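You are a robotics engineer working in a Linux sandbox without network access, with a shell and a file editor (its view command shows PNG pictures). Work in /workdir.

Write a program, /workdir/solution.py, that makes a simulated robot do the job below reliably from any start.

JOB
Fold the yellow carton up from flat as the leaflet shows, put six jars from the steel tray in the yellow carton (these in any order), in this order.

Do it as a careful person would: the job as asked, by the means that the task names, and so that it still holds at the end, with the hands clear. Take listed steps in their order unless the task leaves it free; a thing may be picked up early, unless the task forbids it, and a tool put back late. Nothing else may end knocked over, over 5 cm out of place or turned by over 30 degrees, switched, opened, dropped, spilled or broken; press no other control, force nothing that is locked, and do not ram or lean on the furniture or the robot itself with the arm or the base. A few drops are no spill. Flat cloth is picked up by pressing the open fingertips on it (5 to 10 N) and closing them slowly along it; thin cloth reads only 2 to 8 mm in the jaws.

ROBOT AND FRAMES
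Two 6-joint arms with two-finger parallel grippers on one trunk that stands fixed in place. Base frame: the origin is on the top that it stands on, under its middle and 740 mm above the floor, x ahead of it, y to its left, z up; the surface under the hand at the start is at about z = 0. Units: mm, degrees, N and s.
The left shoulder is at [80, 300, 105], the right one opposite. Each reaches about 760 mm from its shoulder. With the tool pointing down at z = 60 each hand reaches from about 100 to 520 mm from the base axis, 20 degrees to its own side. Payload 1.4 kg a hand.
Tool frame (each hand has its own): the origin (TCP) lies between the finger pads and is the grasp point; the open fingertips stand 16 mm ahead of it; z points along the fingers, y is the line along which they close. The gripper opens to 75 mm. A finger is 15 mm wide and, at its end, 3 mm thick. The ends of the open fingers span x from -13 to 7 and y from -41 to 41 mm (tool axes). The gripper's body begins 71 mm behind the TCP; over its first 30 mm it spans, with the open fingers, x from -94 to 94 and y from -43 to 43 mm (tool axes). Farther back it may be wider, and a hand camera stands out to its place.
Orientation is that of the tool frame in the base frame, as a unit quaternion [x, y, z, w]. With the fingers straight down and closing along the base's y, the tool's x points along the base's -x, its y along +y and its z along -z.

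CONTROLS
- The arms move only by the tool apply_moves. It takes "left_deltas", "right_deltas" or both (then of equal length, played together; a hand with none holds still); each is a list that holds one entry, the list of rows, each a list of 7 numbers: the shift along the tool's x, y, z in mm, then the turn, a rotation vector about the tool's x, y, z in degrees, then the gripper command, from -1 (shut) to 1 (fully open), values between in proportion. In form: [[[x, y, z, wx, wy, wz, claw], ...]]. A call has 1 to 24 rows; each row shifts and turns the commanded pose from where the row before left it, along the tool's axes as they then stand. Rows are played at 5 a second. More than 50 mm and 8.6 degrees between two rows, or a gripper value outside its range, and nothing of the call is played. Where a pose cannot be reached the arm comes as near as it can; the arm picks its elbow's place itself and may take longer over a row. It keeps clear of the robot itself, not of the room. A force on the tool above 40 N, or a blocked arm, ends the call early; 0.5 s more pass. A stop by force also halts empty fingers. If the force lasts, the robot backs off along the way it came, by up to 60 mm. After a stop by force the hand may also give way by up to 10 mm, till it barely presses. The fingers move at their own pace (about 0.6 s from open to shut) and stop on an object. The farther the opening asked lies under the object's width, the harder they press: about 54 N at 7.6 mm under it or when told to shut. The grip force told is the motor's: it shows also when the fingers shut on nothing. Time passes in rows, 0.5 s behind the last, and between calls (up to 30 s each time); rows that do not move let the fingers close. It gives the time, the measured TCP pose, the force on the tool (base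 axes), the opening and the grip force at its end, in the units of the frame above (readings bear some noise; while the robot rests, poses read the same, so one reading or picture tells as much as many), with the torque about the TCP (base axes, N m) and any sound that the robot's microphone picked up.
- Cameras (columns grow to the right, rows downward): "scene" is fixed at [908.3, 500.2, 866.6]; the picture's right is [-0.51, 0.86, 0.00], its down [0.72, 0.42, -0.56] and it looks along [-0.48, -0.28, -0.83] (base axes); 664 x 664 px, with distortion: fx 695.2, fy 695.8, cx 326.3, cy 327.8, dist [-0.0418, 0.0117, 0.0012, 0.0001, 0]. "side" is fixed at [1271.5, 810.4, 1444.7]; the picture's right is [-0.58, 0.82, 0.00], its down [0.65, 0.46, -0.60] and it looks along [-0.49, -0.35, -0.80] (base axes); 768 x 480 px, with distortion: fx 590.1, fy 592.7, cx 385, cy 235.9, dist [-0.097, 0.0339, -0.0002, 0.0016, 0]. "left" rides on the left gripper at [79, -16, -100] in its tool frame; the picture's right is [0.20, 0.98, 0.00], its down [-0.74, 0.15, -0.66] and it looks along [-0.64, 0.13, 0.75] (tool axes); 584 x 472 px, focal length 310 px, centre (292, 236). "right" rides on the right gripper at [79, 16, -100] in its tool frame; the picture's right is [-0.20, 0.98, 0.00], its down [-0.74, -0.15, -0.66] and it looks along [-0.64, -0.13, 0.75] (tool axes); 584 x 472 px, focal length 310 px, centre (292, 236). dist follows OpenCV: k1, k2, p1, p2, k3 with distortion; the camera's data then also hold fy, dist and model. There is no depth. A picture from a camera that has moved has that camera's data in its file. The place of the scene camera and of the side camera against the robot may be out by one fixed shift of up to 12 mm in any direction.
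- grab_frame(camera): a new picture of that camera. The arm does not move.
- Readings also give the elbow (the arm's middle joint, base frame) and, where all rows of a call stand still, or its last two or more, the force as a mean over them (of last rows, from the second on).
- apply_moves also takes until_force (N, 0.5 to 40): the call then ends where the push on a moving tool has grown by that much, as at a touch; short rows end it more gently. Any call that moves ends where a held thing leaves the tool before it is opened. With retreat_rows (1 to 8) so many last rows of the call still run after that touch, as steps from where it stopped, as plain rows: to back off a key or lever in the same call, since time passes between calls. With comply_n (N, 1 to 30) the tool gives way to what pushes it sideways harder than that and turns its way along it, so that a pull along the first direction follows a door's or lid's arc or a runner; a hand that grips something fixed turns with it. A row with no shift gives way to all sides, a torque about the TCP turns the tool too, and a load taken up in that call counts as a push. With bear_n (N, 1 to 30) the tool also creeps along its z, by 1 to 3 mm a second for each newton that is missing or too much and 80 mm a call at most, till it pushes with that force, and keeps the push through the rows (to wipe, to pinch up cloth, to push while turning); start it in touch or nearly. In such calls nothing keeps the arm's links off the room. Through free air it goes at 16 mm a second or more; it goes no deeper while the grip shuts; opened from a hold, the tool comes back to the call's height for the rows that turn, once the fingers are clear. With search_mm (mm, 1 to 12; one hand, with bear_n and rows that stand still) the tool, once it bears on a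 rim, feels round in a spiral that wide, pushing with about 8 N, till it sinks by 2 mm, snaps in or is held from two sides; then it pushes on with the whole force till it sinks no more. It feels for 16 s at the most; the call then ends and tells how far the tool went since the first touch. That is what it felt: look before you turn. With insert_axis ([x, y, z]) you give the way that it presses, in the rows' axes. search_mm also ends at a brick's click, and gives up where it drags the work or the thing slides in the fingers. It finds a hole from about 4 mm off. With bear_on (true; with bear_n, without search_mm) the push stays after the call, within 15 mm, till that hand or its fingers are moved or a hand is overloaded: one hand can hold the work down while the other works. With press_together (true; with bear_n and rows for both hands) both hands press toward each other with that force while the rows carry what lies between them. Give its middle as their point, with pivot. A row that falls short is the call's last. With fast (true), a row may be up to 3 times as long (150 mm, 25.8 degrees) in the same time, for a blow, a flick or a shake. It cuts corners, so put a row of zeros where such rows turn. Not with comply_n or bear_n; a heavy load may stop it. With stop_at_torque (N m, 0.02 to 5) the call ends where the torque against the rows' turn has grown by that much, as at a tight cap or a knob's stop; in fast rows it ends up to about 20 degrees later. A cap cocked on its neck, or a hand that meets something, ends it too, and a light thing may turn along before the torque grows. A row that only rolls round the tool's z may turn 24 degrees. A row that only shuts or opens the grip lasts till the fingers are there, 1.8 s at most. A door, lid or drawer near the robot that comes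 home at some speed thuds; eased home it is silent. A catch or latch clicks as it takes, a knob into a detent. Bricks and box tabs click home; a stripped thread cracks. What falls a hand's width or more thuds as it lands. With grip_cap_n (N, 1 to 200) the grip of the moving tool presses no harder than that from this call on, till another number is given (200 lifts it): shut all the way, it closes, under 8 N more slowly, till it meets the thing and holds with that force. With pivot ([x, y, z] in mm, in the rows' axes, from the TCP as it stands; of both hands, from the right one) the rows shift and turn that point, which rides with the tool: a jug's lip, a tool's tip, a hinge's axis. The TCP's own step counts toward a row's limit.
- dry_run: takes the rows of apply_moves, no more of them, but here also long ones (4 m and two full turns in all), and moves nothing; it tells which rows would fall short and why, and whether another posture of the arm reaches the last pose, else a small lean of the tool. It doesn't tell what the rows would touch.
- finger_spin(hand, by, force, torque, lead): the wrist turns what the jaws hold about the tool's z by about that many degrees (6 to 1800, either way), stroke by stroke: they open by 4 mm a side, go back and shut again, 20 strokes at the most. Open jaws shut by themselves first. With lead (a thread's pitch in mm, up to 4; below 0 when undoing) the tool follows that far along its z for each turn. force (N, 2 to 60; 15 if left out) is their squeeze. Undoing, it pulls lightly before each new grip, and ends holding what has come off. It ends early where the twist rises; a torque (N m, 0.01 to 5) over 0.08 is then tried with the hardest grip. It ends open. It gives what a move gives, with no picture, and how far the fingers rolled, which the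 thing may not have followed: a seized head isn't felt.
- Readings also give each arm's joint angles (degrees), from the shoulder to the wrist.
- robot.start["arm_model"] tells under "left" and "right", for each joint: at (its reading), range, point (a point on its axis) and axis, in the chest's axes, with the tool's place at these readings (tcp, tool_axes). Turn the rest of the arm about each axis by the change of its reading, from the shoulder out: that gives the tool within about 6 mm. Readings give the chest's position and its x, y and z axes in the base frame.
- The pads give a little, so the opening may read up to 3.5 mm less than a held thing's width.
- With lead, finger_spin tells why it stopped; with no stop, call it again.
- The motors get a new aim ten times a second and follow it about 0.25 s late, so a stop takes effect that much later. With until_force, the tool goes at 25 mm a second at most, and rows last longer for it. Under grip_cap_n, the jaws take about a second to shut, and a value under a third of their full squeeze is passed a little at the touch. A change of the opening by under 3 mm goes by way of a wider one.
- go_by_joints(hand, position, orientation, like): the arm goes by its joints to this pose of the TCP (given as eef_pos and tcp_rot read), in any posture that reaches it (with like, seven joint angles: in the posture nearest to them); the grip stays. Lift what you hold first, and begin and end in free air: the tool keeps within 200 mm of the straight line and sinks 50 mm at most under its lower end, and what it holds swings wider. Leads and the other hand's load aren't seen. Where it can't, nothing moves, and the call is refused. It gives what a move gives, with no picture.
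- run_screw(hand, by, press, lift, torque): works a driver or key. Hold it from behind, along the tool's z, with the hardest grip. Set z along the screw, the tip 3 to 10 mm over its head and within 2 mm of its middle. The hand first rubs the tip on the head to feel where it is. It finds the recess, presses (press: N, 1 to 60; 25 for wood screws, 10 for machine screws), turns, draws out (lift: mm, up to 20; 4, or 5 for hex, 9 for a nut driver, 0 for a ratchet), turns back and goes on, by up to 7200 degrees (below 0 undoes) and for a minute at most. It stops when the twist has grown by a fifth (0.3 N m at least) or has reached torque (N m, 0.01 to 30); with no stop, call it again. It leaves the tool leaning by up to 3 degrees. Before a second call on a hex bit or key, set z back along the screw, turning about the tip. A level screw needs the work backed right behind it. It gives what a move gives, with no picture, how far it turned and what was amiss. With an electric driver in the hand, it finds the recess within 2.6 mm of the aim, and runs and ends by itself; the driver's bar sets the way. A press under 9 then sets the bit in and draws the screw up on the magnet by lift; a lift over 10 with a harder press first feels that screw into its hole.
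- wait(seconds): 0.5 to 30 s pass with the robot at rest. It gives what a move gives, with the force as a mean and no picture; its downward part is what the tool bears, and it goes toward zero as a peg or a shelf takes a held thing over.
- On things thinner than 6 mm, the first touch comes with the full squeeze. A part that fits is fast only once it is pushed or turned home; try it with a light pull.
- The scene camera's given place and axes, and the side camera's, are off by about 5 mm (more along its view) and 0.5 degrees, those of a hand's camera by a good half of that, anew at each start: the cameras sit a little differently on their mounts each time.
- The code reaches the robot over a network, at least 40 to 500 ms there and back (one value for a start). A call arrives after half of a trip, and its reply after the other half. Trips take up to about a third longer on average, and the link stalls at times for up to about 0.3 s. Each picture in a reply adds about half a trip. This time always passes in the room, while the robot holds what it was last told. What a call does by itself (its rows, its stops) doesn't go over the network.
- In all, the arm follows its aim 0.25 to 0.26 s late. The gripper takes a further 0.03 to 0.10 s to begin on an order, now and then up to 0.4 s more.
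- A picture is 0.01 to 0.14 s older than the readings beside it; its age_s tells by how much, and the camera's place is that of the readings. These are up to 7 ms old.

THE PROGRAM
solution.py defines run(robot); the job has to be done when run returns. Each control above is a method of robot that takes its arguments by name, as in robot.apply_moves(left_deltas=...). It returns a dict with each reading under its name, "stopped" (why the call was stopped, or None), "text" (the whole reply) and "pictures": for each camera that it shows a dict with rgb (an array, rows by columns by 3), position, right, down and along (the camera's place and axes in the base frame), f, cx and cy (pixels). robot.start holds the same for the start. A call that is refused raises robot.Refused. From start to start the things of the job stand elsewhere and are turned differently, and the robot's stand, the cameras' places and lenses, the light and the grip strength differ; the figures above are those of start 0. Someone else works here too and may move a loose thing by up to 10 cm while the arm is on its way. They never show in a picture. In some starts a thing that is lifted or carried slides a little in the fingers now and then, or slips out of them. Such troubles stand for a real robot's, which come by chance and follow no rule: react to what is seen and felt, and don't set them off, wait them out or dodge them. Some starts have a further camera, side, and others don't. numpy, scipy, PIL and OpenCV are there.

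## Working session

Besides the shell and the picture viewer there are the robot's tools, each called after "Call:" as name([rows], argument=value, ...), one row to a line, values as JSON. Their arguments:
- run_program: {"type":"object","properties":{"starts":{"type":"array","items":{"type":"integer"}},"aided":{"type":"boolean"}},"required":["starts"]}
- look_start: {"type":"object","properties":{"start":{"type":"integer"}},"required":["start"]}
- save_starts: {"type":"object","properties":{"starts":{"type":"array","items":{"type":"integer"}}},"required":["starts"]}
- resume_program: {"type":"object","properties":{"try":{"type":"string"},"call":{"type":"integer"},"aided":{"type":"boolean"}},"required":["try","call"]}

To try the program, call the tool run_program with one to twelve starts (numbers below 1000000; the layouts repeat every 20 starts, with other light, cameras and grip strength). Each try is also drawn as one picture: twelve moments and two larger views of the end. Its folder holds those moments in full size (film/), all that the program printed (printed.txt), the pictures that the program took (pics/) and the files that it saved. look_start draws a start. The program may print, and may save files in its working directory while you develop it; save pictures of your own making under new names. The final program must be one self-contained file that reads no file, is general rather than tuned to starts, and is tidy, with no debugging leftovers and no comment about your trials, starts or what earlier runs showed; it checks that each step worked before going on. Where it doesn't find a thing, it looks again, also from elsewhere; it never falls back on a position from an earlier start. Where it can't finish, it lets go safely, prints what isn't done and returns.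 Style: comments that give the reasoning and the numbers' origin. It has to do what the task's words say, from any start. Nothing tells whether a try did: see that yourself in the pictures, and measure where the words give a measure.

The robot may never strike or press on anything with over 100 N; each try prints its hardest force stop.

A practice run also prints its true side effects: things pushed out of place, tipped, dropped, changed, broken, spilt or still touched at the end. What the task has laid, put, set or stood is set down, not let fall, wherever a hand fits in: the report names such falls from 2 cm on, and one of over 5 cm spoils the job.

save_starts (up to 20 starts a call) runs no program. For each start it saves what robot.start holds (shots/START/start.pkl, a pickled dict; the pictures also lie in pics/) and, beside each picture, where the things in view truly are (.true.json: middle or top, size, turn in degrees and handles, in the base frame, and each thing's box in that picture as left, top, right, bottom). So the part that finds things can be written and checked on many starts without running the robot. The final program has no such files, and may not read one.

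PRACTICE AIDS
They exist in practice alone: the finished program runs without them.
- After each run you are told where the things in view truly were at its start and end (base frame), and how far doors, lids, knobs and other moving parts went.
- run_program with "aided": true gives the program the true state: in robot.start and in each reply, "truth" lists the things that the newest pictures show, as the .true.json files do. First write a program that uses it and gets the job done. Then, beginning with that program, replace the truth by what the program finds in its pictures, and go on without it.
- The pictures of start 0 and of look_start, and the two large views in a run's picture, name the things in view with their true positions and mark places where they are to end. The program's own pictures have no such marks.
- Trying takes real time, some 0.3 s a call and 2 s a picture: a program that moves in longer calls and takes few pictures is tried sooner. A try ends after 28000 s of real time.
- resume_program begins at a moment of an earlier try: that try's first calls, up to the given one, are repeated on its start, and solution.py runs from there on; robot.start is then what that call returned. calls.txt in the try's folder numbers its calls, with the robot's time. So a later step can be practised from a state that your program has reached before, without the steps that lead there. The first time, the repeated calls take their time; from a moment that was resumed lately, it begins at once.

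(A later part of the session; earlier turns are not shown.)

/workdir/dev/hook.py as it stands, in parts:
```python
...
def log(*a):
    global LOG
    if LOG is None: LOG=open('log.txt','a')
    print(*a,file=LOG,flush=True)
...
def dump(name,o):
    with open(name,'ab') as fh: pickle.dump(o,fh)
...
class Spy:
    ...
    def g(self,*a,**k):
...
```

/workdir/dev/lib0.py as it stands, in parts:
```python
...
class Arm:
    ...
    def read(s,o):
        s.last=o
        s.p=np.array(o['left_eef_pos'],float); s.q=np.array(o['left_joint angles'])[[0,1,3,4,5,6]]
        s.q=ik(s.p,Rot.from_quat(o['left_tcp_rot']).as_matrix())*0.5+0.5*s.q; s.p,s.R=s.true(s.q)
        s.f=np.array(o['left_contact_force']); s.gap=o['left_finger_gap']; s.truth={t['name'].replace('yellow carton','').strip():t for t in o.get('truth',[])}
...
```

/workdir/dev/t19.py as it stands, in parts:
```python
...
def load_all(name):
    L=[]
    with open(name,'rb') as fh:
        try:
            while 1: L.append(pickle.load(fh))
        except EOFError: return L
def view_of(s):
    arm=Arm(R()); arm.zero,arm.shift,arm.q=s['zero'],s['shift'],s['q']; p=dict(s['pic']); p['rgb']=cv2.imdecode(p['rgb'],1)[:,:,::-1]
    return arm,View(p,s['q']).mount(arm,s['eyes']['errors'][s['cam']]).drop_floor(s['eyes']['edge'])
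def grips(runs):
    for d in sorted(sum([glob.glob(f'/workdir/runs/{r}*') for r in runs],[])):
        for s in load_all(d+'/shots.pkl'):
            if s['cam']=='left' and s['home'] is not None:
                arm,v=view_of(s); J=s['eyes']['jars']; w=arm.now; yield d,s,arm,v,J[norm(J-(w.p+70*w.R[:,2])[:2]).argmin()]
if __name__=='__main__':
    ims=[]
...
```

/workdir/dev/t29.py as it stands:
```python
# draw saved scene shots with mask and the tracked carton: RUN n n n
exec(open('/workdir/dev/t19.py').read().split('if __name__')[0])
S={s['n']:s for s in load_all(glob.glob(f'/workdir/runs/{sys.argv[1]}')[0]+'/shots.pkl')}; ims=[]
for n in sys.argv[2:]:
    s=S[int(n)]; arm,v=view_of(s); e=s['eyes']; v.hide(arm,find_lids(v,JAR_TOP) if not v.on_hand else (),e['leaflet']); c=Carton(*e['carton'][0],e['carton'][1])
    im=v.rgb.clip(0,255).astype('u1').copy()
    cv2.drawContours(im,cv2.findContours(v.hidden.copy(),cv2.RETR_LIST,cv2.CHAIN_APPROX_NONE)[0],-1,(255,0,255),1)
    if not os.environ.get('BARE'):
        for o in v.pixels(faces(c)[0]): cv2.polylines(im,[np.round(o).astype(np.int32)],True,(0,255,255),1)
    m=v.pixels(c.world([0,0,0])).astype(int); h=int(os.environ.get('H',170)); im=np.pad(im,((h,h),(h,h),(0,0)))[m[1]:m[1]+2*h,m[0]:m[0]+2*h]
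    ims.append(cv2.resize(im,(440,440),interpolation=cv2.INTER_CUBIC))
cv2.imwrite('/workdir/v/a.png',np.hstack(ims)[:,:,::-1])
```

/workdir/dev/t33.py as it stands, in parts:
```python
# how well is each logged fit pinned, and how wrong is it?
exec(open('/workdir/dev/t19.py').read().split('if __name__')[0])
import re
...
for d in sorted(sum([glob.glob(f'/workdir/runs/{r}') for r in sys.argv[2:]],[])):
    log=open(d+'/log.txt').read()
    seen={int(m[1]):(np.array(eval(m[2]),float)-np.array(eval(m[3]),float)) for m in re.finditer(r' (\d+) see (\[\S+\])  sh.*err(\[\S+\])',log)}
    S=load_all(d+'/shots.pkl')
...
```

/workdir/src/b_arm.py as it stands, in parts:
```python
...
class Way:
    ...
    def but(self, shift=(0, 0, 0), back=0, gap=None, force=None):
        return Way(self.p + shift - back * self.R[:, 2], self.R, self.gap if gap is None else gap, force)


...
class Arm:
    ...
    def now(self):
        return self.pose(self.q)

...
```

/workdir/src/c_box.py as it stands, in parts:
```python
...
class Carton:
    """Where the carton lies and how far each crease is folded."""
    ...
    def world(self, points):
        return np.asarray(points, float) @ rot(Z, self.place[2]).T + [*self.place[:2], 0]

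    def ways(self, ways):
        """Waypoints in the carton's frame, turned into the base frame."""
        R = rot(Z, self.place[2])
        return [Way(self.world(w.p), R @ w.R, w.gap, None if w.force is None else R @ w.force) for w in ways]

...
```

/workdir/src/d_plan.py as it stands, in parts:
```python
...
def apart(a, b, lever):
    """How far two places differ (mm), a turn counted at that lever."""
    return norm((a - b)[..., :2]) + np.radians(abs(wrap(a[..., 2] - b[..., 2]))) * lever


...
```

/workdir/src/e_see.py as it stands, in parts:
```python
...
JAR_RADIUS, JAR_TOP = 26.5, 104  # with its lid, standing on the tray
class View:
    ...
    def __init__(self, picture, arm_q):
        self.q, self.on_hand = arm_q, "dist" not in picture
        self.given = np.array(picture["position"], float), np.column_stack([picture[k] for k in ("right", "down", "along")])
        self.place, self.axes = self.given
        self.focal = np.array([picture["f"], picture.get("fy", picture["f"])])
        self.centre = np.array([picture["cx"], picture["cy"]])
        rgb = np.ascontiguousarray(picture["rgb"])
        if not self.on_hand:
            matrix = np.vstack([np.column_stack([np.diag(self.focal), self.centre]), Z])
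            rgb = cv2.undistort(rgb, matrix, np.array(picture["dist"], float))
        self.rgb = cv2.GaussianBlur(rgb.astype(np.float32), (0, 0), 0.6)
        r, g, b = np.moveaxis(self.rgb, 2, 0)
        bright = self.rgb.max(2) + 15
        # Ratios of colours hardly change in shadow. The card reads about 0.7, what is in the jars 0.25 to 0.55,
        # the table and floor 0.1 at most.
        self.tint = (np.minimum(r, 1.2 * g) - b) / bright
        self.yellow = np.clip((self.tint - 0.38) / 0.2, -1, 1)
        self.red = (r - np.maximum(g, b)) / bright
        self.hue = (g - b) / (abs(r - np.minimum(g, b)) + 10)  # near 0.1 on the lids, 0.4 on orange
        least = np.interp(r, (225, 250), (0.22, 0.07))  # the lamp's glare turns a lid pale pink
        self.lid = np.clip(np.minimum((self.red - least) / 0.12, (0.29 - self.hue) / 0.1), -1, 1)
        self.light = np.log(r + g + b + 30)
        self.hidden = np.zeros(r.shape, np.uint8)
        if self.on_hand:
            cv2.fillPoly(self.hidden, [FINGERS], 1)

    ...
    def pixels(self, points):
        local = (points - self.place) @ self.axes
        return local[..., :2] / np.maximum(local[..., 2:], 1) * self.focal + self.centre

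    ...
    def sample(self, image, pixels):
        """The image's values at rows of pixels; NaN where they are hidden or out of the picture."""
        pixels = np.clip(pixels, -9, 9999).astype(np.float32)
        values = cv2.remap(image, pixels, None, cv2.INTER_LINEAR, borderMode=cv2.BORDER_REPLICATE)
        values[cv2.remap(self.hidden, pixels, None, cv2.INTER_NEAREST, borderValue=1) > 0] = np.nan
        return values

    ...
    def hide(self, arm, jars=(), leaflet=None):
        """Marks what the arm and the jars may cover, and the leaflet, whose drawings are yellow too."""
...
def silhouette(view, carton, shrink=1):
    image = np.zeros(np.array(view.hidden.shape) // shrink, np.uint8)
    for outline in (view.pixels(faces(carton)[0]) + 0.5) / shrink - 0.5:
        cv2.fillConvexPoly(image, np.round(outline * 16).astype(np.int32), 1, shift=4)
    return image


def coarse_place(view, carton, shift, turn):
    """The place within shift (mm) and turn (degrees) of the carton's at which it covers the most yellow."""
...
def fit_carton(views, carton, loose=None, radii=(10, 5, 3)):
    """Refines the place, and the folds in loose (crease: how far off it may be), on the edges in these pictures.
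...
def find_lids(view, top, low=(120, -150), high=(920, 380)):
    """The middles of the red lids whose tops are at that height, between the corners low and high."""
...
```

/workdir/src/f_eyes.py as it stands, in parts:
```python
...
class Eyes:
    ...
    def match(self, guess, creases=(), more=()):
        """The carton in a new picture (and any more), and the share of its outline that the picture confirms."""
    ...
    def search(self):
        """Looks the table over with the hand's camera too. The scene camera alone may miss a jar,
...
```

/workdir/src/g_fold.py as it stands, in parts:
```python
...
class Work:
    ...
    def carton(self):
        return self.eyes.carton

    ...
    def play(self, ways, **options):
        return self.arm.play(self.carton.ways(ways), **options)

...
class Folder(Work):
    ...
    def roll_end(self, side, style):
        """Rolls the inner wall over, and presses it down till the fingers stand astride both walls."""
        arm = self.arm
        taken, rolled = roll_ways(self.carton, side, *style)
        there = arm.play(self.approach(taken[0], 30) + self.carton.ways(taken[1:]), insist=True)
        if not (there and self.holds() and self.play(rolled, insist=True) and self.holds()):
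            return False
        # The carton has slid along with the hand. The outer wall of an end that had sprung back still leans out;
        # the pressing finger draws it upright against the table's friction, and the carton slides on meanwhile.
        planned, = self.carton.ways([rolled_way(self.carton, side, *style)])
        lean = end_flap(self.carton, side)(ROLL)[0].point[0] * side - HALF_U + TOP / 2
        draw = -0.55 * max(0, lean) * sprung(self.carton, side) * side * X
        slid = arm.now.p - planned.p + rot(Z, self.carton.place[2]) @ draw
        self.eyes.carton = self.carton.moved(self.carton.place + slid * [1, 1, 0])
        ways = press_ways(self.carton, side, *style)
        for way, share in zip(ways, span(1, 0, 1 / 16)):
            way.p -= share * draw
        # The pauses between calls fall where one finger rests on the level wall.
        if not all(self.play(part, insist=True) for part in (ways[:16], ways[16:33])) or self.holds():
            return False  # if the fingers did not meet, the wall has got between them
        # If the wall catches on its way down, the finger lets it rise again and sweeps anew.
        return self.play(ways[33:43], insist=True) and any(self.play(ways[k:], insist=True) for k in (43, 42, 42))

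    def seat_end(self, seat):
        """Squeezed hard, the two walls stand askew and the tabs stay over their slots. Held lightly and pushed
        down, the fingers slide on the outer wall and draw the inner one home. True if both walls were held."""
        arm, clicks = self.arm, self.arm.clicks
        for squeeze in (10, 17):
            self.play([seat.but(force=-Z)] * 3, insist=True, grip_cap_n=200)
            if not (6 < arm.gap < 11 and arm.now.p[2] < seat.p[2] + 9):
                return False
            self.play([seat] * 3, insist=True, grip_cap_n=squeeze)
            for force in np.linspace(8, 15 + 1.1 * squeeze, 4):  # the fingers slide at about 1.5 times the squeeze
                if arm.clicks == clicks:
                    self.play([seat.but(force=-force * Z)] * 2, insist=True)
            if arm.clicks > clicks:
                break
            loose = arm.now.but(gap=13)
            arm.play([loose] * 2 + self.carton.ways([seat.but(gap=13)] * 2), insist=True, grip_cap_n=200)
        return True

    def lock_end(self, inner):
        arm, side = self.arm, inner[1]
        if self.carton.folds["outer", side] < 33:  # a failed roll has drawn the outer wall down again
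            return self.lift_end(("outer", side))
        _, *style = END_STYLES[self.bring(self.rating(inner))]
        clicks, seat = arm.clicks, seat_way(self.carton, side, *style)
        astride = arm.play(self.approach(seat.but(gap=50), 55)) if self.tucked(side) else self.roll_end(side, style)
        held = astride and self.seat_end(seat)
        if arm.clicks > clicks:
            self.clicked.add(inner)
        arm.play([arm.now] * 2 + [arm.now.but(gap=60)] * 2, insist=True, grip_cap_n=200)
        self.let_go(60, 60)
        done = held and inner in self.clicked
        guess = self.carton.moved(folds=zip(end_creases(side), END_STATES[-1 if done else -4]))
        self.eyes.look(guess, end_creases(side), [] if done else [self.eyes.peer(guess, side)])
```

```bash
cd /workdir && H=260 python3 dev/t29.py 038_start133 20 26 46
```

```text
(no output)
```

View /workdir/v/a.png

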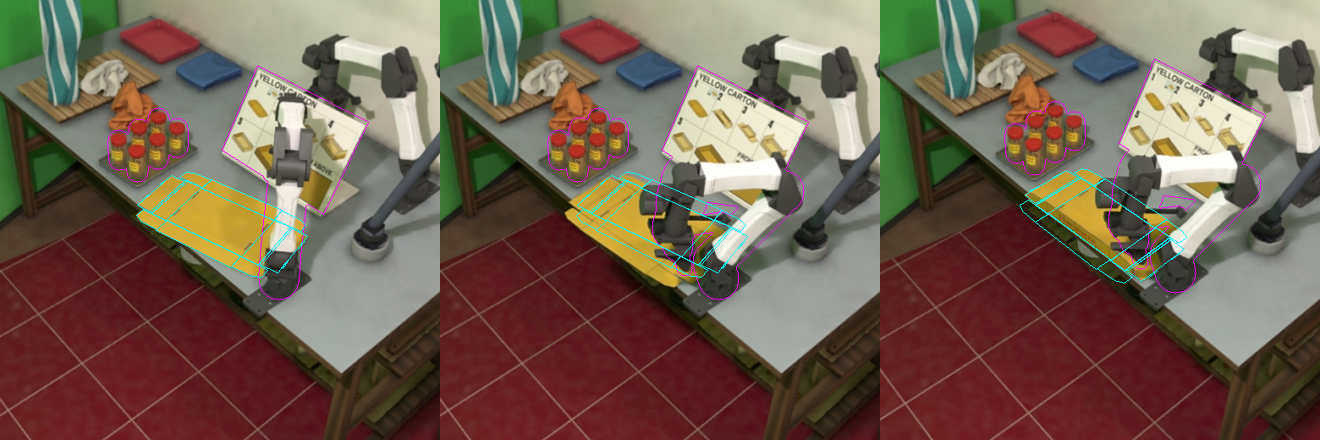

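```bash
cd /workdir && cat > dev/t34.py <<'P'
# picture and yellow map round the carton: RUN n n n
exec(open('/workdir/dev/t19.py').read().split('if __name__')[0])
ims=[]
for a in sys.argv[1:]:
    r,n=a.split(':'); s=[s for s in load_all(glob.glob(f'/workdir/runs/{r}')[0]+'/shots.pkl') if s['n']==int(n)][0]
    arm,v=view_of(s); e=s['eyes']; c=Carton(*e['carton'][0],e['carton'][1])
    m=v.pixels(c.world([0,0,0])).astype(int); h=int(os.environ.get('H',130)); col=[]
    for im in (v.rgb.clip(0,255),np.repeat((v.yellow[...,None]+1)*127,3,2)):
        im=np.pad(im.astype('u1'),((h,h),(h,h),(0,0)))[m[1]+h//4:m[1]+2*h-h//4,m[0]:m[0]+2*h]; col.append(cv2.resize(im,(440,330),interpolation=cv2.INTER_CUBIC))
    ims.append(np.vstack(col))
cv2.imwrite('/workdir/v/a.png',np.hstack(ims)[:,:,::-1])
P
python3 dev/t34.py 038_start133:20 038_start133:28 038_start133:48; python3 - <<'P'
import glob,pickle,numpy as np
o={}
for d in sorted(glob.glob('/workdir/runs/0[23]*/shots.pkl')):
    try: s=pickle.load(open(d,'rb'))
    except: continue
    if s.get('cam')=='scene': o[int(d.split('start')[1].split('/')[0])]=np.round(np.array(s['pic']['position'])/100).astype(int).tolist()
print(str(o).replace(' ',''))
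P
```

```text
Traceback (most recent call last):
  File "<stdin>", line 6, in <module>
AttributeError: 'list' object has no attribute 'get'
```

View /workdir/v/a.png

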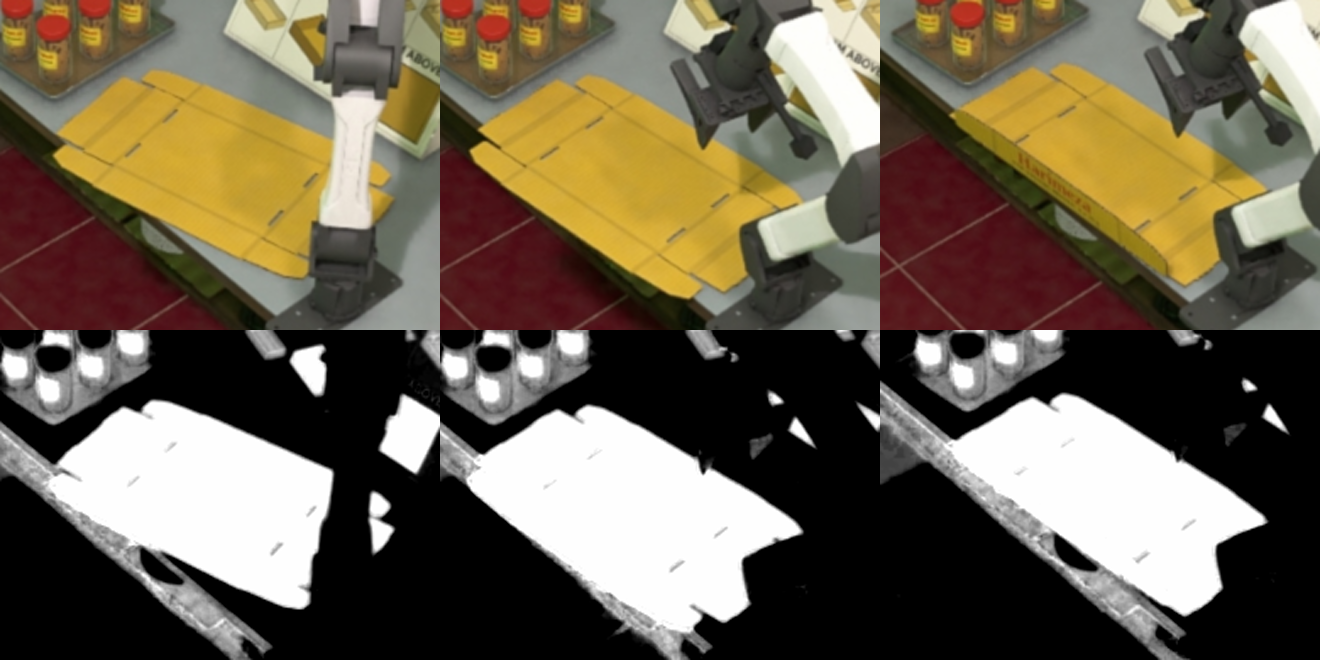

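```bash
cd /workdir && cat > dev/t35.py <<'P'
# cache a sample of scene shots with the true place, for vision tests
exec(open('/workdir/dev/t19.py').read().split('if __name__')[0])
import re
out=[]; cams={}
for d in sorted(glob.glob('/workdir/runs/03[0-9]*')+glob.glob('/workdir/runs/04*')):
    try: log=open(d+'/log.txt').read(); S=load_all(d+'/shots.pkl')
    except Exception: continue
    st=int(d.split('start')[1])
    if st in cams: continue
    cams[st]=np.round(np.array(S[0]['pic']['position'])/100).astype(int).tolist()
    seen={int(m[1]):(np.array(eval(m[2]),float)-np.array(eval(m[3]),float)) for m in re.finditer(r' (\d+) see (\[\S+\])  sh.*err(\[\S+\])',log)}
    S=[s for s in S if s['n'] in seen and s['n']>18]
    for s in S[::max(1,len(S)//9)]:
        s['place']=seen[s['n']]; s['start']=st; out.append(s)
pickle.dump(out,open('/tmp/sample.pkl','wb')); print(len(out),str(cams).replace(' ',''))
P
python3 dev/t35.py; cat > dev/t36.py <<'P'
exec(open('/workdir/dev/t19.py').read().split('if __name__')[0])
Hs=np.zeros((2,50,50)); per={}
for s in pickle.load(open('/tmp/sample.pkl','rb')):
    if s['start']==133 and s['n']>40: continue
    arm,v=view_of(s); e=s['eyes']; v.hide(arm,find_lids(v,JAR_TOP),e['leaflet']); c=Carton(*s['place'],e['carton'][1])
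    sil=silhouette(v,c); r=v.rgb[...,0]; top=np.percentile(r[v.tint>0.55],90); free=(v.hidden==0)&(v.tint>0.38)
    D=cv2.distanceTransform(1-sil,cv2.DIST_L2,3); M=[(cv2.erode(sil,np.ones((7,7)))>0)&free,(D>5)&(D<45)&free]
    for k,m in enumerate(M): Hs[k]+=np.histogram2d(r[m]/top,v.tint[m],50,[[0,1],[0,1]])[0]
    per.setdefault(s['start'],[]).append([top,M[1].sum(),*(np.percentile(r[M[0]]/top,[1]) if M[0].any() else [1])])
im=np.hstack([cv2.resize(np.log1p(h)/np.log1p(Hs.max())*255,(500,500),interpolation=0) for h in Hs]).astype('u1'); im=cv2.applyColorMap(im,cv2.COLORMAP_TURBO); im[::50]=255; im[:,::50]=255
cv2.imwrite('/workdir/v/a.png',im)
A={k:np.array(x) for k,x in per.items()}
print('false',[(k,int(A[k][:,1].mean())) for k in sorted(A,key=lambda k:-A[k][:,1].mean())[:10]])
print('dark',[(k,round(float(A[k][:,2].min()),2)) for k in sorted(A,key=lambda k:A[k][:,2].min())[:12]])
print('top',np.percentile([a[:,0].mean() for a in A.values()],[0,10,50,100]))
P
python3 dev/t36.py
```

```text
811 {10:[12,5,7],11:[10,4,7],2:[9,4,8],4:[11,4,8],5:[9,6,9],7:[10,5,8],8:[11,5,8],9:[11,-1,7],0:[9,5,9],13:[12,5,7],14:[14,2,10],15:[11,7,9],19:[13,-2,10],3:[13,4,7],20:[10,5,8],21:[10,4,8],26:[13,4,7],29:[12,2,6],35:[10,5,7],36:[11,1,9],37:[-1,-1,9],38:[9,4,8],42:[9,5,8],47:[11,5,8],25:[9,5,9],30:[12,7,11],31:[10,6,11],32:[12,3,7],39:[11,4,8],40:[9,5,8],46:[14,5,11],57:[10,11,14],62:[-1,-1,8],67:[12,4,6],41:[9,4,9],43:[10,4,9],44:[11,4,7],48:[10,5,8],49:[11,-1,7],50:[11,5,7],51:[11,4,6],66:[12,5,8],82:[11,6,11],87:[12,4,7],100:[11,6,12],103:[12,6,6],105:[15,1,9],106:[10,4,10],109:[10,0,9],110:[11,6,7],111:[9,5,8],112:[11,9,9],113:[12,5,7],114:[11,5,7],115:[10,4,8],116:[9,5,10],117:[-2,-1,8],118:[10,4,7],119:[12,3,8],120:[11,7,11],121:[11,4,7],122:[13,5,9],123:[12,3,8],124:[12,4,7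],125:[11,5,7],126:[11,6,8],127:[0,-2,9],128:[9,5,9],129:[13,7,7],130:[10,5,9],131:[11,4,6],132:[11,1,8],133:[-8,13,14],134:[11,5,7],135:[11,4,7],136:[12,3,7],138:[9,4,8],139:[12,0,7]}
false [(133, 1656), (82, 1191), (129, 1112), (126, 1046), (15, 987), (110, 971), (103, 949), (29, 843), (114, 833), (100, 811)]
dark [(15, 0.15), (135, 0.15), (120, 0.15), (138, 0.16), (121, 0.17), (111, 0.17), (30, 0.17), (110, 0.17), (67, 0.18), (129, 0.18), (47, 0.18), (134, 0.18)]
top [158. 176. 200. 245.]
```

View /workdir/v/a.png

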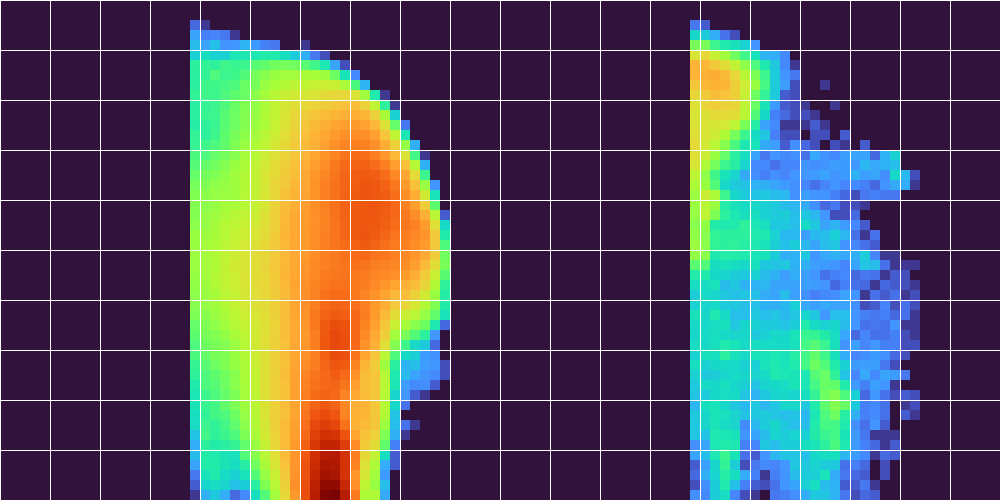

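```bash
cd /workdir && cat > dev/t37.py <<'P'
# fit error and share over the cached sample
exec(open('/workdir/dev/t19.py').read().split('if __name__')[0])
import multiprocessing as mp; cv2.setNumThreads(1)
S=[s for s in pickle.load(open('/tmp/sample.pkl','rb')) if not(s['start']==133 and s['n']>40)]
def one(i):
    s=S[i]; arm,v=view_of(s); e=s['eyes']; v.hide(arm,find_lids(v,JAR_TOP),e['leaflet']); c=Carton(*s['place'],e['carton'][1])
    f,sh=fit_carton([v],coarse_place(v,c,130,36),{k:4 for k,deg in c.folds.items() if abs(deg)>5})
    return s['start'],s['n'],sh,apart(f.place,c.place,130)
R=np.array(mp.Pool(2).map(one,range(len(S)),8)); np.set_printoptions(precision=2)
print('share',np.percentile(R[:,2],[1,5,25,50]),R[:,2].mean().round(3),'err',np.percentile(R[:,3],[50,90,99]),R[:,3].mean().round(2))
print(*[f'{a:.0f}/{b:.0f}:{c:.2f},{d:.0f}' for a,b,c,d in R[(R[:,3]>9)&(R[:,2]>0.6)|(R[:,0]==133)]])
P
time python3 dev/t37.py; python3 - <<'P'
p='/workdir/src/e_see.py'; s=open(p).read()
s=s.replace("""        # the table and floor 0.1 at most.
""","""        # the table's top and the floor 0.1 at most, the dark wood under that top up to 0.53.
""")
s=s.replace("np.clip((self.tint - 0.38) / 0.2, -1, 1)","np.clip((self.tint - np.interp(r, (55, 105), (0.53, 0.38))) / np.interp(r, (55, 105), (0.12, 0.2)), -1, 1)")
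open(p,'w').write(s)
P
python3 dev/t37.py; grep -n "yellow\|tint" src/*.py | grep -v '"""' | cut -c1-170
```

```text
share [0.69 0.83 0.97 0.99] 0.963 err [2.57 4.24 8.19] 2.73
10/115:0.72,11 7/52:0.99,14 133/20:0.78,2 133/24:0.74,3 133/26:0.69,12 133/28:0.73,2 133/30:0.50,14 133/32:0.40,11 133/34:0.70,13 133/36:0.73,3 133/38:0.53,13
src/e_see.py:27:        self.tint = (np.minimum(r, 1.2 * g) - b) / bright
src/e_see.py:28:        self.yellow = np.clip((self.tint - np.interp(r, (55, 105), (0.53, 0.38))) / np.interp(r, (55, 105), (0.12, 0.2)), -1, 1)
src/e_see.py:174:        yellow = view.sample(view.yellow, lines)
src/e_see.py:175:        offset = crossing(yellow, steps)
src/e_see.py:176:        outline &= np.isfinite(yellow[:, len(steps) // 2])
src/e_see.py:183:            shaded = seen & ~np.any(free, 0) & (slope[np.arange(len(k)), k] > 0.08) & (yellow.min(1) > -0.5)
src/e_see.py:209:    evidence = view.yellow * (view.hidden == 0)
src/e_see.py:253:    return view.yellow[(silhouette(view, carton) > 0) & (view.hidden == 0)].sum() / area
src/e_see.py:332:        light = np.where((view.yellow > 0) | (view.lid > 0), np.nan, view.light)
src/e_see.py:414:    tint, lid, claim = (view.sample(image, pixels) for image in (view.tint, view.lid, claimed))
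src/e_see.py:415:    filled = np.minimum(np.clip((tint - 0.19) / 0.08, -1, 1), 0.3 - 0.7 * lid)
src/e_see.py:416:    filled = np.minimum(filled, np.maximum((0.62 - tint) / 0.06, np.where(ON_LABEL, 0.3, -0.7)))  # the label is as yellow as card
src/e_see.py:428:        return 100 * ((x / sigma) ** 2).sum() - likeness(view, lies, 0 * view.tint)[0].sum()
real	1m10.954s
user	2m4.030s
sys	0m15.645s
multiprocessing.pool.RemoteTraceback: 
"""
Traceback (most recent call last):
  File "/workdir/dev/t37.py", line 7, in one
    f,sh=fit_carton([v],coarse_place(v,c,130,36),{k:4 for k,deg in c.folds.items() if abs(deg)>5})
                        ~~~~~~~~~~~~^^^^^^^^^^^^
  File "/workdir/src/e_see.py", line 218, in coarse_place
    scores = cv2.matchTemplate(evidence[y:y + h + 2 * pad, x:x + w + 2 * pad],
cv2.error: OpenCV(4.12.0) /io/opencv/modules/imgproc/src/templmatch.cpp:1168: error: (-215:Assertion failed) (depth == CV_8U || depth == CV_32F) && type == _templ.type() && _img.dims() <= 2 in function 'matchTemplate'

"""

The above exception was the direct cause of the following exception:

Traceback (most recent call last):
  File "/workdir/dev/t37.py", line 9, in <module>
    R=np.array(mp.Pool(2).map(one,range(len(S)),8)); np.set_printoptions(precision=2)
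               ~~~~~~~~~~~~~~^^^^^^^^^^^^^^^^^^^^^
cv2.error: OpenCV(4.12.0) /io/opencv/modules/imgproc/src/templmatch.cpp:1168: error: (-215:Assertion failed) (depth == CV_8U || depth == CV_32F) && type == _templ.type() && _img.dims() <= 2 in function 'matchTemplate'
```

```bash
cd /workdir && python3 - <<'P'
p='/workdir/src/e_see.py'; s=open(p).read()
s=s.replace("self.yellow = np.clip((self.tint - np.interp(r, (55, 105), (0.53, 0.38))) / np.interp(r, (55, 105), (0.12, 0.2)), -1, 1)",
"""dark = np.clip((105 - r) / 50, 0, 1)
        self.yellow = np.clip((self.tint - 0.38 - 0.15 * dark) / (0.2 - 0.08 * dark), -1, 1)""")
open(p,'w').write(s)
P
python3 dev/t37.py; python3 dev/t34.py 038_start133:28 038_start133:48 038_start135:145
```

```text
share [0.78 0.89 0.97 0.99] 0.975 err [1.82 3.32 6.5 ] 2.02
10/115:0.84,11 7/52:0.98,13 133/20:0.96,2 133/24:0.95,6 133/26:0.91,5 133/28:0.96,4 133/30:0.95,6 133/32:0.75,5 133/34:0.90,5 133/36:0.95,6 133/38:0.93,5Traceback (most recent call last):
  File "/workdir/dev/t34.py", line 5, in <module>
    r,n=a.split(':'); s=[s for s in load_all(glob.glob(f'/workdir/runs/{r}')[0]+'/shots.pkl') if s['n']==int(n)][0]
                        ~~~~~~~~~~~~~~~~~~~~~~~~~~~~~~~~~~~~~~~~~~~~~~~~~~~~~~~~~~~~~~~~~~~~~~~~~~~~~~~~~~~~~~~~^^^
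IndexError: list index out of range
```

View /workdir/v/a.png

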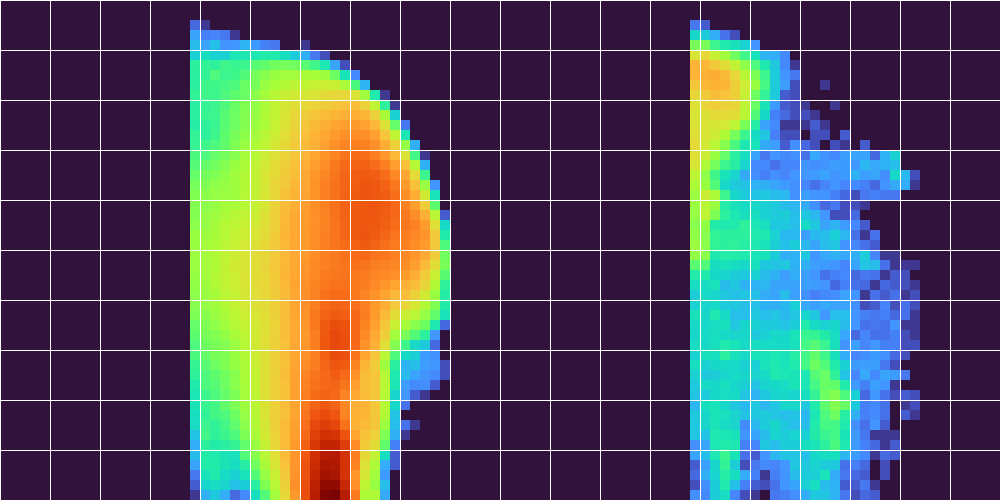

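```bash
cd /workdir; for x in "038_start117 143 153" "037_start124 161 178" "038_start135 173 180"; do set -- $x; echo $1; awk -v a=$2 -v b=$3 '$1>=a && $1<=b' runs/$1/log.txt | grep -v '^>>' | cut -c1-150; done; python3 - <<'P'
import glob,re,collections
C=collections.Counter()
for d in sorted(glob.glob('/workdir/runs/03[5-8]*')):
    for b in open(d+'/log.txt').read().split('>> lock_end')[1:]:
        L=[l for l in b.split('\n') if re.match(r'\d+ o-?\d+ t',l)]
        k=[i for i,l in enumerate(L) if re.search(r' g(7|8|9|10|11)/[4-6]\d',l)]
        c=[i for i,l in enumerate(L) if 'click' in l]
        if k: C[c[0]-k[0] if c else None]+=1
print(C)
P
```

```text
038_start117
143 o81 t95 i8 L106 g46/0 A(r29 n2) B(r74 n-7) Ax28 z55 e[-3,11] in22
144 o81 t95 i8 L114 g0/40 A(r34 n3) B(r34 n3) Ax33 z55 e[-2,8] in22
145 o87 t98 i10 L92 g60/1 A(r-22 n-12) B(r36 n1) Ax-20 z49 e[5,7] in19
146 o89 t76 i94 L88 g15/9 A(r33 n-17) B(r36 n-2) Ax-5 z21 e[3,12] in18
147 o90 t67 i113 L89 g8/49 A(r38 n-10) B(r38 n-1) Ax-3 z20 e[3,11] in19 T1
148 o84 t63 i66 L89 g60/0 A(r4 n-41) B(r54 n-6) Ax-18 z22 e[1,2] in9
149 342s _dropping [374,275,98] e[-1,-1,1] f[2,-1,-2] g60.3 | [377,151,92] w+82 w-82 e++83 e+-83 o+55 t+54 i+55
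150 345s _dropping [388,231,165] e[2,0,0] f[-3,1,-2] g74.9 | [377,151,92] w+82 w-82 e++83 e+-83 o+55 t+54 i+55
152 348s _dropping [113,397,145] e[1,0,6] f[4,1,4] g74.9 | [377,151,92] e++83 o+55 t+54 i+55 o-51
  153 see [382,155,-268] w+79 w-85 e++84 e+-80 e-+82 e--83 o+60 t+66 i+60 o-47 sh0.97 j6 moved[-5,3,1] 0.7s err[1,4,0] t+:12 o+:5
037_start124
161 o87 t96 i14 L93 g60/1 A(r-21 n-15) B(r37 n0) Ax-20 z46 e[2,3] in9
162 o89 t76 i91 L87 g17/2 A(r33 n-17) B(r37 n-1) Ax-3 z20 e[3,11] in8 ng left the tool; the commanded pose is now the measured one
163 o89 t76 i94 L88 g15/12 A(r36 n-16) B(r38 n-1) Ax-3 z19 e[2,10] in8
164 o90 t71 i102 L88 g13/45 A(r37 n-13) B(r38 n0) Ax-1 z19 e[2,9] in8
165 o90 t70 i109 L89 g60/0 A(r37 n-35) B(r38 n25) Ax-27 z19 e[-2,1] in9
166 429s let_go [350,332,92] e[0,1,-4] f[-1,-1,-2] g59.6 | [369,200,-90] w+86 w-86 e-+90 e--90 o-90 t-70 i-109
167 433s peer [358,286,162] e[2,1,-3] f[1,1,-1] g74.6 | [369,200,-90] w+86 w-86 e-+90 e--90 o-90 t-70 i-109
169 436s go [101,379,137] e[0,0,-2] f[0,1,0] g74.6 | [369,200,-90] w-86 e-+90 e--90 t+80 o-90 t-70 i-109
  170 see [354,203,-450] w+89 w-85 e++85 e+-85 e-+88 e--86 o+89 t+79 i+99 o-88 t-76 i-102 sh0.99 j6 moved[-2,-2,0] 2.1s err[1,1,0] t-:6 i-:-7
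171 441s approach [349,331,83] e[-3,2,0] f[0,0,-1] g49.7 | [369,200,-90] w+86 w-86 e-+90 e--90 o-90 t-70 i-109
  172 see [355,203,-450]  sh1.00 j6 moved[1,0,0] 0.4s err[2,1,0] t-:6 i-:-7
173 444s lock_end [354,331,29] e[1,2,1] f[0,0,2] g49.7 | [369,200,-90] w+86 w-86 e-+90 e--90 o-90 t-70 i-109
174 445s seat_end [354,331,28] e[2,2,2] f[0,-1,1] g8.2 | [369,200,-90] w+86 w-86 e-+90 e--90 o-90 t-66 i-114
175 448s seat_end [354,331,28] e[1,2,0] f[0,0,2] g9.3 | [369,201,-90] w+86 w-86 e-+90 e--90 o-90 t-66 i-114
176 449s seat_end [354,331,28] e[5,3,11] f[2,0,8] g9.3 | [369,201,-90] w+86 w-86 e-+90 e--90 o-90 t-67 i-113
177 450s seat_end [354,331,26] e[9,3,19] f[0,0,10] g9.4 | [369,201,-90] w+86 w-86 e-+90 e--90 o-90 t-70 i-110
178 451s seat_end [354,331,24] e[13,4,26] f[2,-1,17] g9.4 | [369,200,-90] w+86 w-86 e-+90 e--90 o-90 t-80 i-100 heard: click, click
038_start135
173 o69 t78 i4 L152 g2/51 A(r33 n3) B(r33 n1) Ax14 z74 e[-2,3] in21 T1
174 o73 t96 i9 L107 g46/1 A(r33 n1) B(r77 n-14) Ax24 z56 e[-7,12] in24
175 o75 t96 i9 L114 g0/40 A(r34 n2) B(r34 n2) Ax28 z57 e[-3,10] in29
176 o75 t94 i11 L93 g60/0 A(r-28 n4) B(r33 n2) Ax-34 z59 e[2,16] in32
177 o79 t70 i50 L87 g18/19 A(r-6 n-9) B(r11 n-2) Ax-13 z51 e[7,44] in30 T1
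178 o90 t40 i128 L87 g6/51 A(r13 n-11) B(r13 n-5) Ax-3 z46 e[9,44] in29 T4
179 o52 t47 i69 L87 g60/0 A(r3 n4) B(r62 n-6) Ax-30 z55 e[-1,3] in28
180 388s _dropping [368,317,128] e[2,1,-2] f[-2,-1,-2] g60.2 | [372,183,-88] w+87 w-87 e-+86 e--86 o-52 t-47 i-69
Counter({4: 32, 3: 26, 5: 12, 0: 4, None: 2, 11: 1})
```

```bash
cd /workdir && python3 - <<'P'
p='src/g_fold.py'; s=open(p).read()
a=s.index("        for squeeze in (10, 17):"); b=s.index("    def lock_end")
s=s[:a]+'''        for squeeze in (10, 17, 12, 20):  # once let go unlocked, the end may spring open again
            self.play([seat.but(force=-Z)] * 4, insist=True, grip_cap_n=200)
            if arm.gap < 4.5:
                return False
            astride = arm.gap < 11 and arm.now.p[2] < seat.p[2] + 15
            if astride:
                self.play([seat] * 3, insist=True, grip_cap_n=squeeze)
            for force in np.linspace(8, 15 + 1.1 * squeeze, 4):  # the fingers slide at about 1.5 times the squeeze
                if astride and arm.clicks == clicks:
                    self.play([seat.but(force=-force * Z)] * 2, insist=True)
            if arm.clicks > clicks:
                break
            gap = 13 if astride else 22
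            anew = self.carton.ways([seat.but(gap=gap, force=-3 * Z)] * 2)
            arm.play([arm.now.but(gap=gap)] * 2 + anew, insist=True, grip_cap_n=200)
        return True

'''+s[b:]
s=s.replace("-0.55 * max(0, lean)","-0.9 * np.clip(lean, 0, 26)")
open(p,'w').write(s)
P
for e in "(49,0,0)" "(51,56,6)" "(50,52,30)" "(52,50,55)"; do END=$e BAD=0 python3 dev/lock.py 0:24; done; ls shots | tr '\n' ' '
```

```text
ok 24/24 bad force [11. 13. 15.] tries [ 0 24] 22s
ok 24/24 bad force [ 9.  12.7 15. ] tries [ 0 24] 21s
ok 17/24 bad 1 2 4 8 11 13 14 force [10.  22.4 41. ] tries [ 0 24] 20s
ok 9/24 bad 1 2 4 5 8 9 12 14 15 16 17 19 20 22 23 force [11.  33.4 43. ] tries [ 0 24] 20s
0 1 10 11 12 13 14 15 16 17 18 19 2 3 4 5 6 7 8 9 
```

Call:
save_starts(starts=[140,141,142,143,144,145,146,147,148,149,150,151,152,153,154,155,156,157,158,159])

```text
shots/140: start.pkl, pics/000_scene.true.json, pics/000_right.true.json, pics/000_left.true.json, pics/000_side.true.json
shots/141: start.pkl, pics/000_scene.true.json, pics/000_right.true.json, pics/000_left.true.json, pics/000_side.true.json
shots/142: start.pkl, pics/000_scene.true.json, pics/000_right.true.json, pics/000_left.true.json, pics/000_side.true.json
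shots/143: start.pkl, pics/000_scene.true.json, pics/000_right.true.json, pics/000_left.true.json, pics/000_side.true.json
shots/144: start.pkl, pics/000_scene.true.json, pics/000_right.true.json, pics/000_left.true.json, pics/000_side.true.json
shots/145: start.pkl, pics/000_scene.true.json, pics/000_right.true.json, pics/000_left.true.json, pics/000_side.true.json
shots/146: start.pkl, pics/000_scene.true.json, pics/000_right.true.json, pics/000_left.true.json, pics/000_side.true.json
shots/147: start.pkl, pics/000_scene.true.json, pics/000_right.true.json, pics/000_left.true.json, pics/000_side.true.json
shots/148: start.pkl, pics/000_scene.true.json, pics/000_right.true.json, pics/000_left.true.json, pics/000_side.true.json
shots/149: start.pkl, pics/000_scene.true.json, pics/000_right.true.json, pics/000_left.true.json, pics/000_side.true.json
shots/150: start.pkl, pics/000_scene.true.json, pics/000_right.true.json, pics/000_left.true.json, pics/000_side.true.json
shots/151: start.pkl, pics/000_scene.true.json, pics/000_right.true.json, pics/000_left.true.json, pics/000_side.true.json
shots/152: start.pkl, pics/000_scene.true.json, pics/000_right.true.json, pics/000_left.true.json, pics/000_side.true.json
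shots/153: start.pkl, pics/000_scene.true.json, pics/000_right.true.json, pics/000_left.true.json, pics/000_side.true.json
shots/154: start.pkl, pics/000_scene.true.json, pics/000_right.true.json, pics/000_left.true.json, pics/000_side.true.json
shots/155: start.pkl, pics/000_scene.true.json, pics/000_right.true.json, pics/000_left.true.json, pics/000_side.true.json
shots/156: start.pkl, pics/000_scene.true.json, pics/000_right.true.json, pics/000_left.true.json, pics/000_side.true.json
shots/157: start.pkl, pics/000_scene.true.json, pics/000_right.true.json, pics/000_left.true.json, pics/000_side.true.json
shots/158: start.pkl, pics/000_scene.true.json, pics/000_right.true.json, pics/000_left.true.json, pics/000_side.true.json
shots/159: start.pkl, pics/000_scene.true.json, pics/000_right.true.json, pics/000_left.true.json, pics/000_side.true.json
```

Call:
save_starts(starts=[160,161,162,163,164,165,166,167,168,169,170,171,172,173,174,175,176,177,178,179])

```text
shots/160: start.pkl, pics/000_scene.true.json, pics/000_right.true.json, pics/000_left.true.json, pics/000_side.true.json
shots/161: start.pkl, pics/000_scene.true.json, pics/000_right.true.json, pics/000_left.true.json, pics/000_side.true.json
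shots/162: start.pkl, pics/000_scene.true.json, pics/000_right.true.json, pics/000_left.true.json, pics/000_side.true.json
shots/163: start.pkl, pics/000_scene.true.json, pics/000_right.true.json, pics/000_left.true.json, pics/000_side.true.json
shots/164: start.pkl, pics/000_scene.true.json, pics/000_right.true.json, pics/000_left.true.json, pics/000_side.true.json
shots/165: start.pkl, pics/000_scene.true.json, pics/000_right.true.json, pics/000_left.true.json, pics/000_side.true.json
shots/166: start.pkl, pics/000_scene.true.json, pics/000_right.true.json, pics/000_left.true.json, pics/000_side.true.json
shots/167: start.pkl, pics/000_scene.true.json, pics/000_right.true.json, pics/000_left.true.json, pics/000_side.true.json
shots/168: start.pkl, pics/000_scene.true.json, pics/000_right.true.json, pics/000_left.true.json, pics/000_side.true.json
shots/169: start.pkl, pics/000_scene.true.json, pics/000_right.true.json, pics/000_left.true.json, pics/000_side.true.json
shots/170: start.pkl, pics/000_scene.true.json, pics/000_right.true.json, pics/000_left.true.json, pics/000_side.true.json
shots/171: start.pkl, pics/000_scene.true.json, pics/000_right.true.json, pics/000_left.true.json, pics/000_side.true.json
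shots/172: start.pkl, pics/000_scene.true.json, pics/000_right.true.json, pics/000_left.true.json, pics/000_side.true.json
shots/173: start.pkl, pics/000_scene.true.json, pics/000_right.true.json, pics/000_left.true.json, pics/000_side.true.json
shots/174: start.pkl, pics/000_scene.true.json, pics/000_right.true.json, pics/000_left.true.json, pics/000_side.true.json
shots/175: start.pkl, pics/000_scene.true.json, pics/000_right.true.json, pics/000_left.true.json, pics/000_side.true.json
shots/176: start.pkl, pics/000_scene.true.json, pics/000_right.true.json, pics/000_left.true.json, pics/000_side.true.json
shots/177: start.pkl, pics/000_scene.true.json, pics/000_right.true.json, pics/000_left.true.json, pics/000_side.true.json
shots/178: start.pkl, pics/000_scene.true.json, pics/000_right.true.json, pics/000_left.true.json, pics/000_side.true.json
shots/179: start.pkl, pics/000_scene.true.json, pics/000_right.true.json, pics/000_left.true.json, pics/000_side.true.json
```

Call:
save_starts(starts=[180,181,182,183,184,185,186,187,188,189,190,191,192,193,194,195,196,197,198,199])

```text
shots/180: start.pkl, pics/000_scene.true.json, pics/000_right.true.json, pics/000_left.true.json, pics/000_side.true.json
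shots/181: start.pkl, pics/000_scene.true.json, pics/000_right.true.json, pics/000_left.true.json, pics/000_side.true.json
shots/182: start.pkl, pics/000_scene.true.json, pics/000_right.true.json, pics/000_left.true.json, pics/000_side.true.json
shots/183: start.pkl, pics/000_scene.true.json, pics/000_right.true.json, pics/000_left.true.json, pics/000_side.true.json
shots/184: start.pkl, pics/000_scene.true.json, pics/000_right.true.json, pics/000_left.true.json, pics/000_side.true.json
shots/185: start.pkl, pics/000_scene.true.json, pics/000_right.true.json, pics/000_left.true.json, pics/000_side.true.json
shots/186: start.pkl, pics/000_scene.true.json, pics/000_right.true.json, pics/000_left.true.json, pics/000_side.true.json
shots/187: start.pkl, pics/000_scene.true.json, pics/000_right.true.json, pics/000_left.true.json, pics/000_side.true.json
shots/188: start.pkl, pics/000_scene.true.json, pics/000_right.true.json, pics/000_left.true.json, pics/000_side.true.json
shots/189: start.pkl, pics/000_scene.true.json, pics/000_right.true.json, pics/000_left.true.json, pics/000_side.true.json
shots/190: start.pkl, pics/000_scene.true.json, pics/000_right.true.json, pics/000_left.true.json, pics/000_side.true.json
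shots/191: start.pkl, pics/000_scene.true.json, pics/000_right.true.json, pics/000_left.true.json, pics/000_side.true.json
shots/192: start.pkl, pics/000_scene.true.json, pics/000_right.true.json, pics/000_left.true.json, pics/000_side.true.json
shots/193: start.pkl, pics/000_scene.true.json, pics/000_right.true.json, pics/000_left.true.json, pics/000_side.true.json
shots/194: start.pkl, pics/000_scene.true.json, pics/000_right.true.json, pics/000_left.true.json, pics/000_side.true.json
shots/195: start.pkl, pics/000_scene.true.json, pics/000_right.true.json, pics/000_left.true.json, pics/000_side.true.json
shots/196: start.pkl, pics/000_scene.true.json, pics/000_right.true.json, pics/000_left.true.json, pics/000_side.true.json
shots/197: start.pkl, pics/000_scene.true.json, pics/000_right.true.json, pics/000_left.true.json, pics/000_side.true.json
shots/198: start.pkl, pics/000_scene.true.json, pics/000_right.true.json, pics/000_left.true.json, pics/000_side.true.json
shots/199: start.pkl, pics/000_scene.true.json, pics/000_right.true.json, pics/000_left.true.json, pics/000_side.true.json
```

Call:
save_starts(starts=[200,201,202,203,204,205,206,207,208,209,210,211,212,213,214,215,216,217,218,219])

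```text
shots/200: start.pkl, pics/000_scene.true.json, pics/000_right.true.json, pics/000_left.true.json, pics/000_side.true.json
shots/201: start.pkl, pics/000_scene.true.json, pics/000_right.true.json, pics/000_left.true.json, pics/000_side.true.json
shots/202: start.pkl, pics/000_scene.true.json, pics/000_right.true.json, pics/000_left.true.json, pics/000_side.true.json
shots/203: start.pkl, pics/000_scene.true.json, pics/000_right.true.json, pics/000_left.true.json, pics/000_side.true.json
shots/204: start.pkl, pics/000_scene.true.json, pics/000_right.true.json, pics/000_left.true.json, pics/000_side.true.json
shots/205: start.pkl, pics/000_scene.true.json, pics/000_right.true.json, pics/000_left.true.json, pics/000_side.true.json
shots/206: start.pkl, pics/000_scene.true.json, pics/000_right.true.json, pics/000_left.true.json, pics/000_side.true.json
shots/207: start.pkl, pics/000_scene.true.json, pics/000_right.true.json, pics/000_left.true.json, pics/000_side.true.json
shots/208: start.pkl, pics/000_scene.true.json, pics/000_right.true.json, pics/000_left.true.json, pics/000_side.true.json
shots/209: start.pkl, pics/000_scene.true.json, pics/000_right.true.json, pics/000_left.true.json, pics/000_side.true.json
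shots/210: start.pkl, pics/000_scene.true.json, pics/000_right.true.json, pics/000_left.true.json, pics/000_side.true.json
shots/211: start.pkl, pics/000_scene.true.json, pics/000_right.true.json, pics/000_left.true.json, pics/000_side.true.json
shots/212: start.pkl, pics/000_scene.true.json, pics/000_right.true.json, pics/000_left.true.json, pics/000_side.true.json
shots/213: start.pkl, pics/000_scene.true.json, pics/000_right.true.json, pics/000_left.true.json, pics/000_side.true.json
shots/214: start.pkl, pics/000_scene.true.json, pics/000_right.true.json, pics/000_left.true.json, pics/000_side.true.json
shots/215: start.pkl, pics/000_scene.true.json, pics/000_right.true.json, pics/000_left.true.json, pics/000_side.true.json
shots/216: start.pkl, pics/000_scene.true.json, pics/000_right.true.json, pics/000_left.true.json, pics/000_side.true.json
shots/217: start.pkl, pics/000_scene.true.json, pics/000_right.true.json, pics/000_left.true.json, pics/000_side.true.json
shots/218: start.pkl, pics/000_scene.true.json, pics/000_right.true.json, pics/000_left.true.json, pics/000_side.true.json
shots/219: start.pkl, pics/000_scene.true.json, pics/000_right.true.json, pics/000_left.true.json, pics/000_side.true.json
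```

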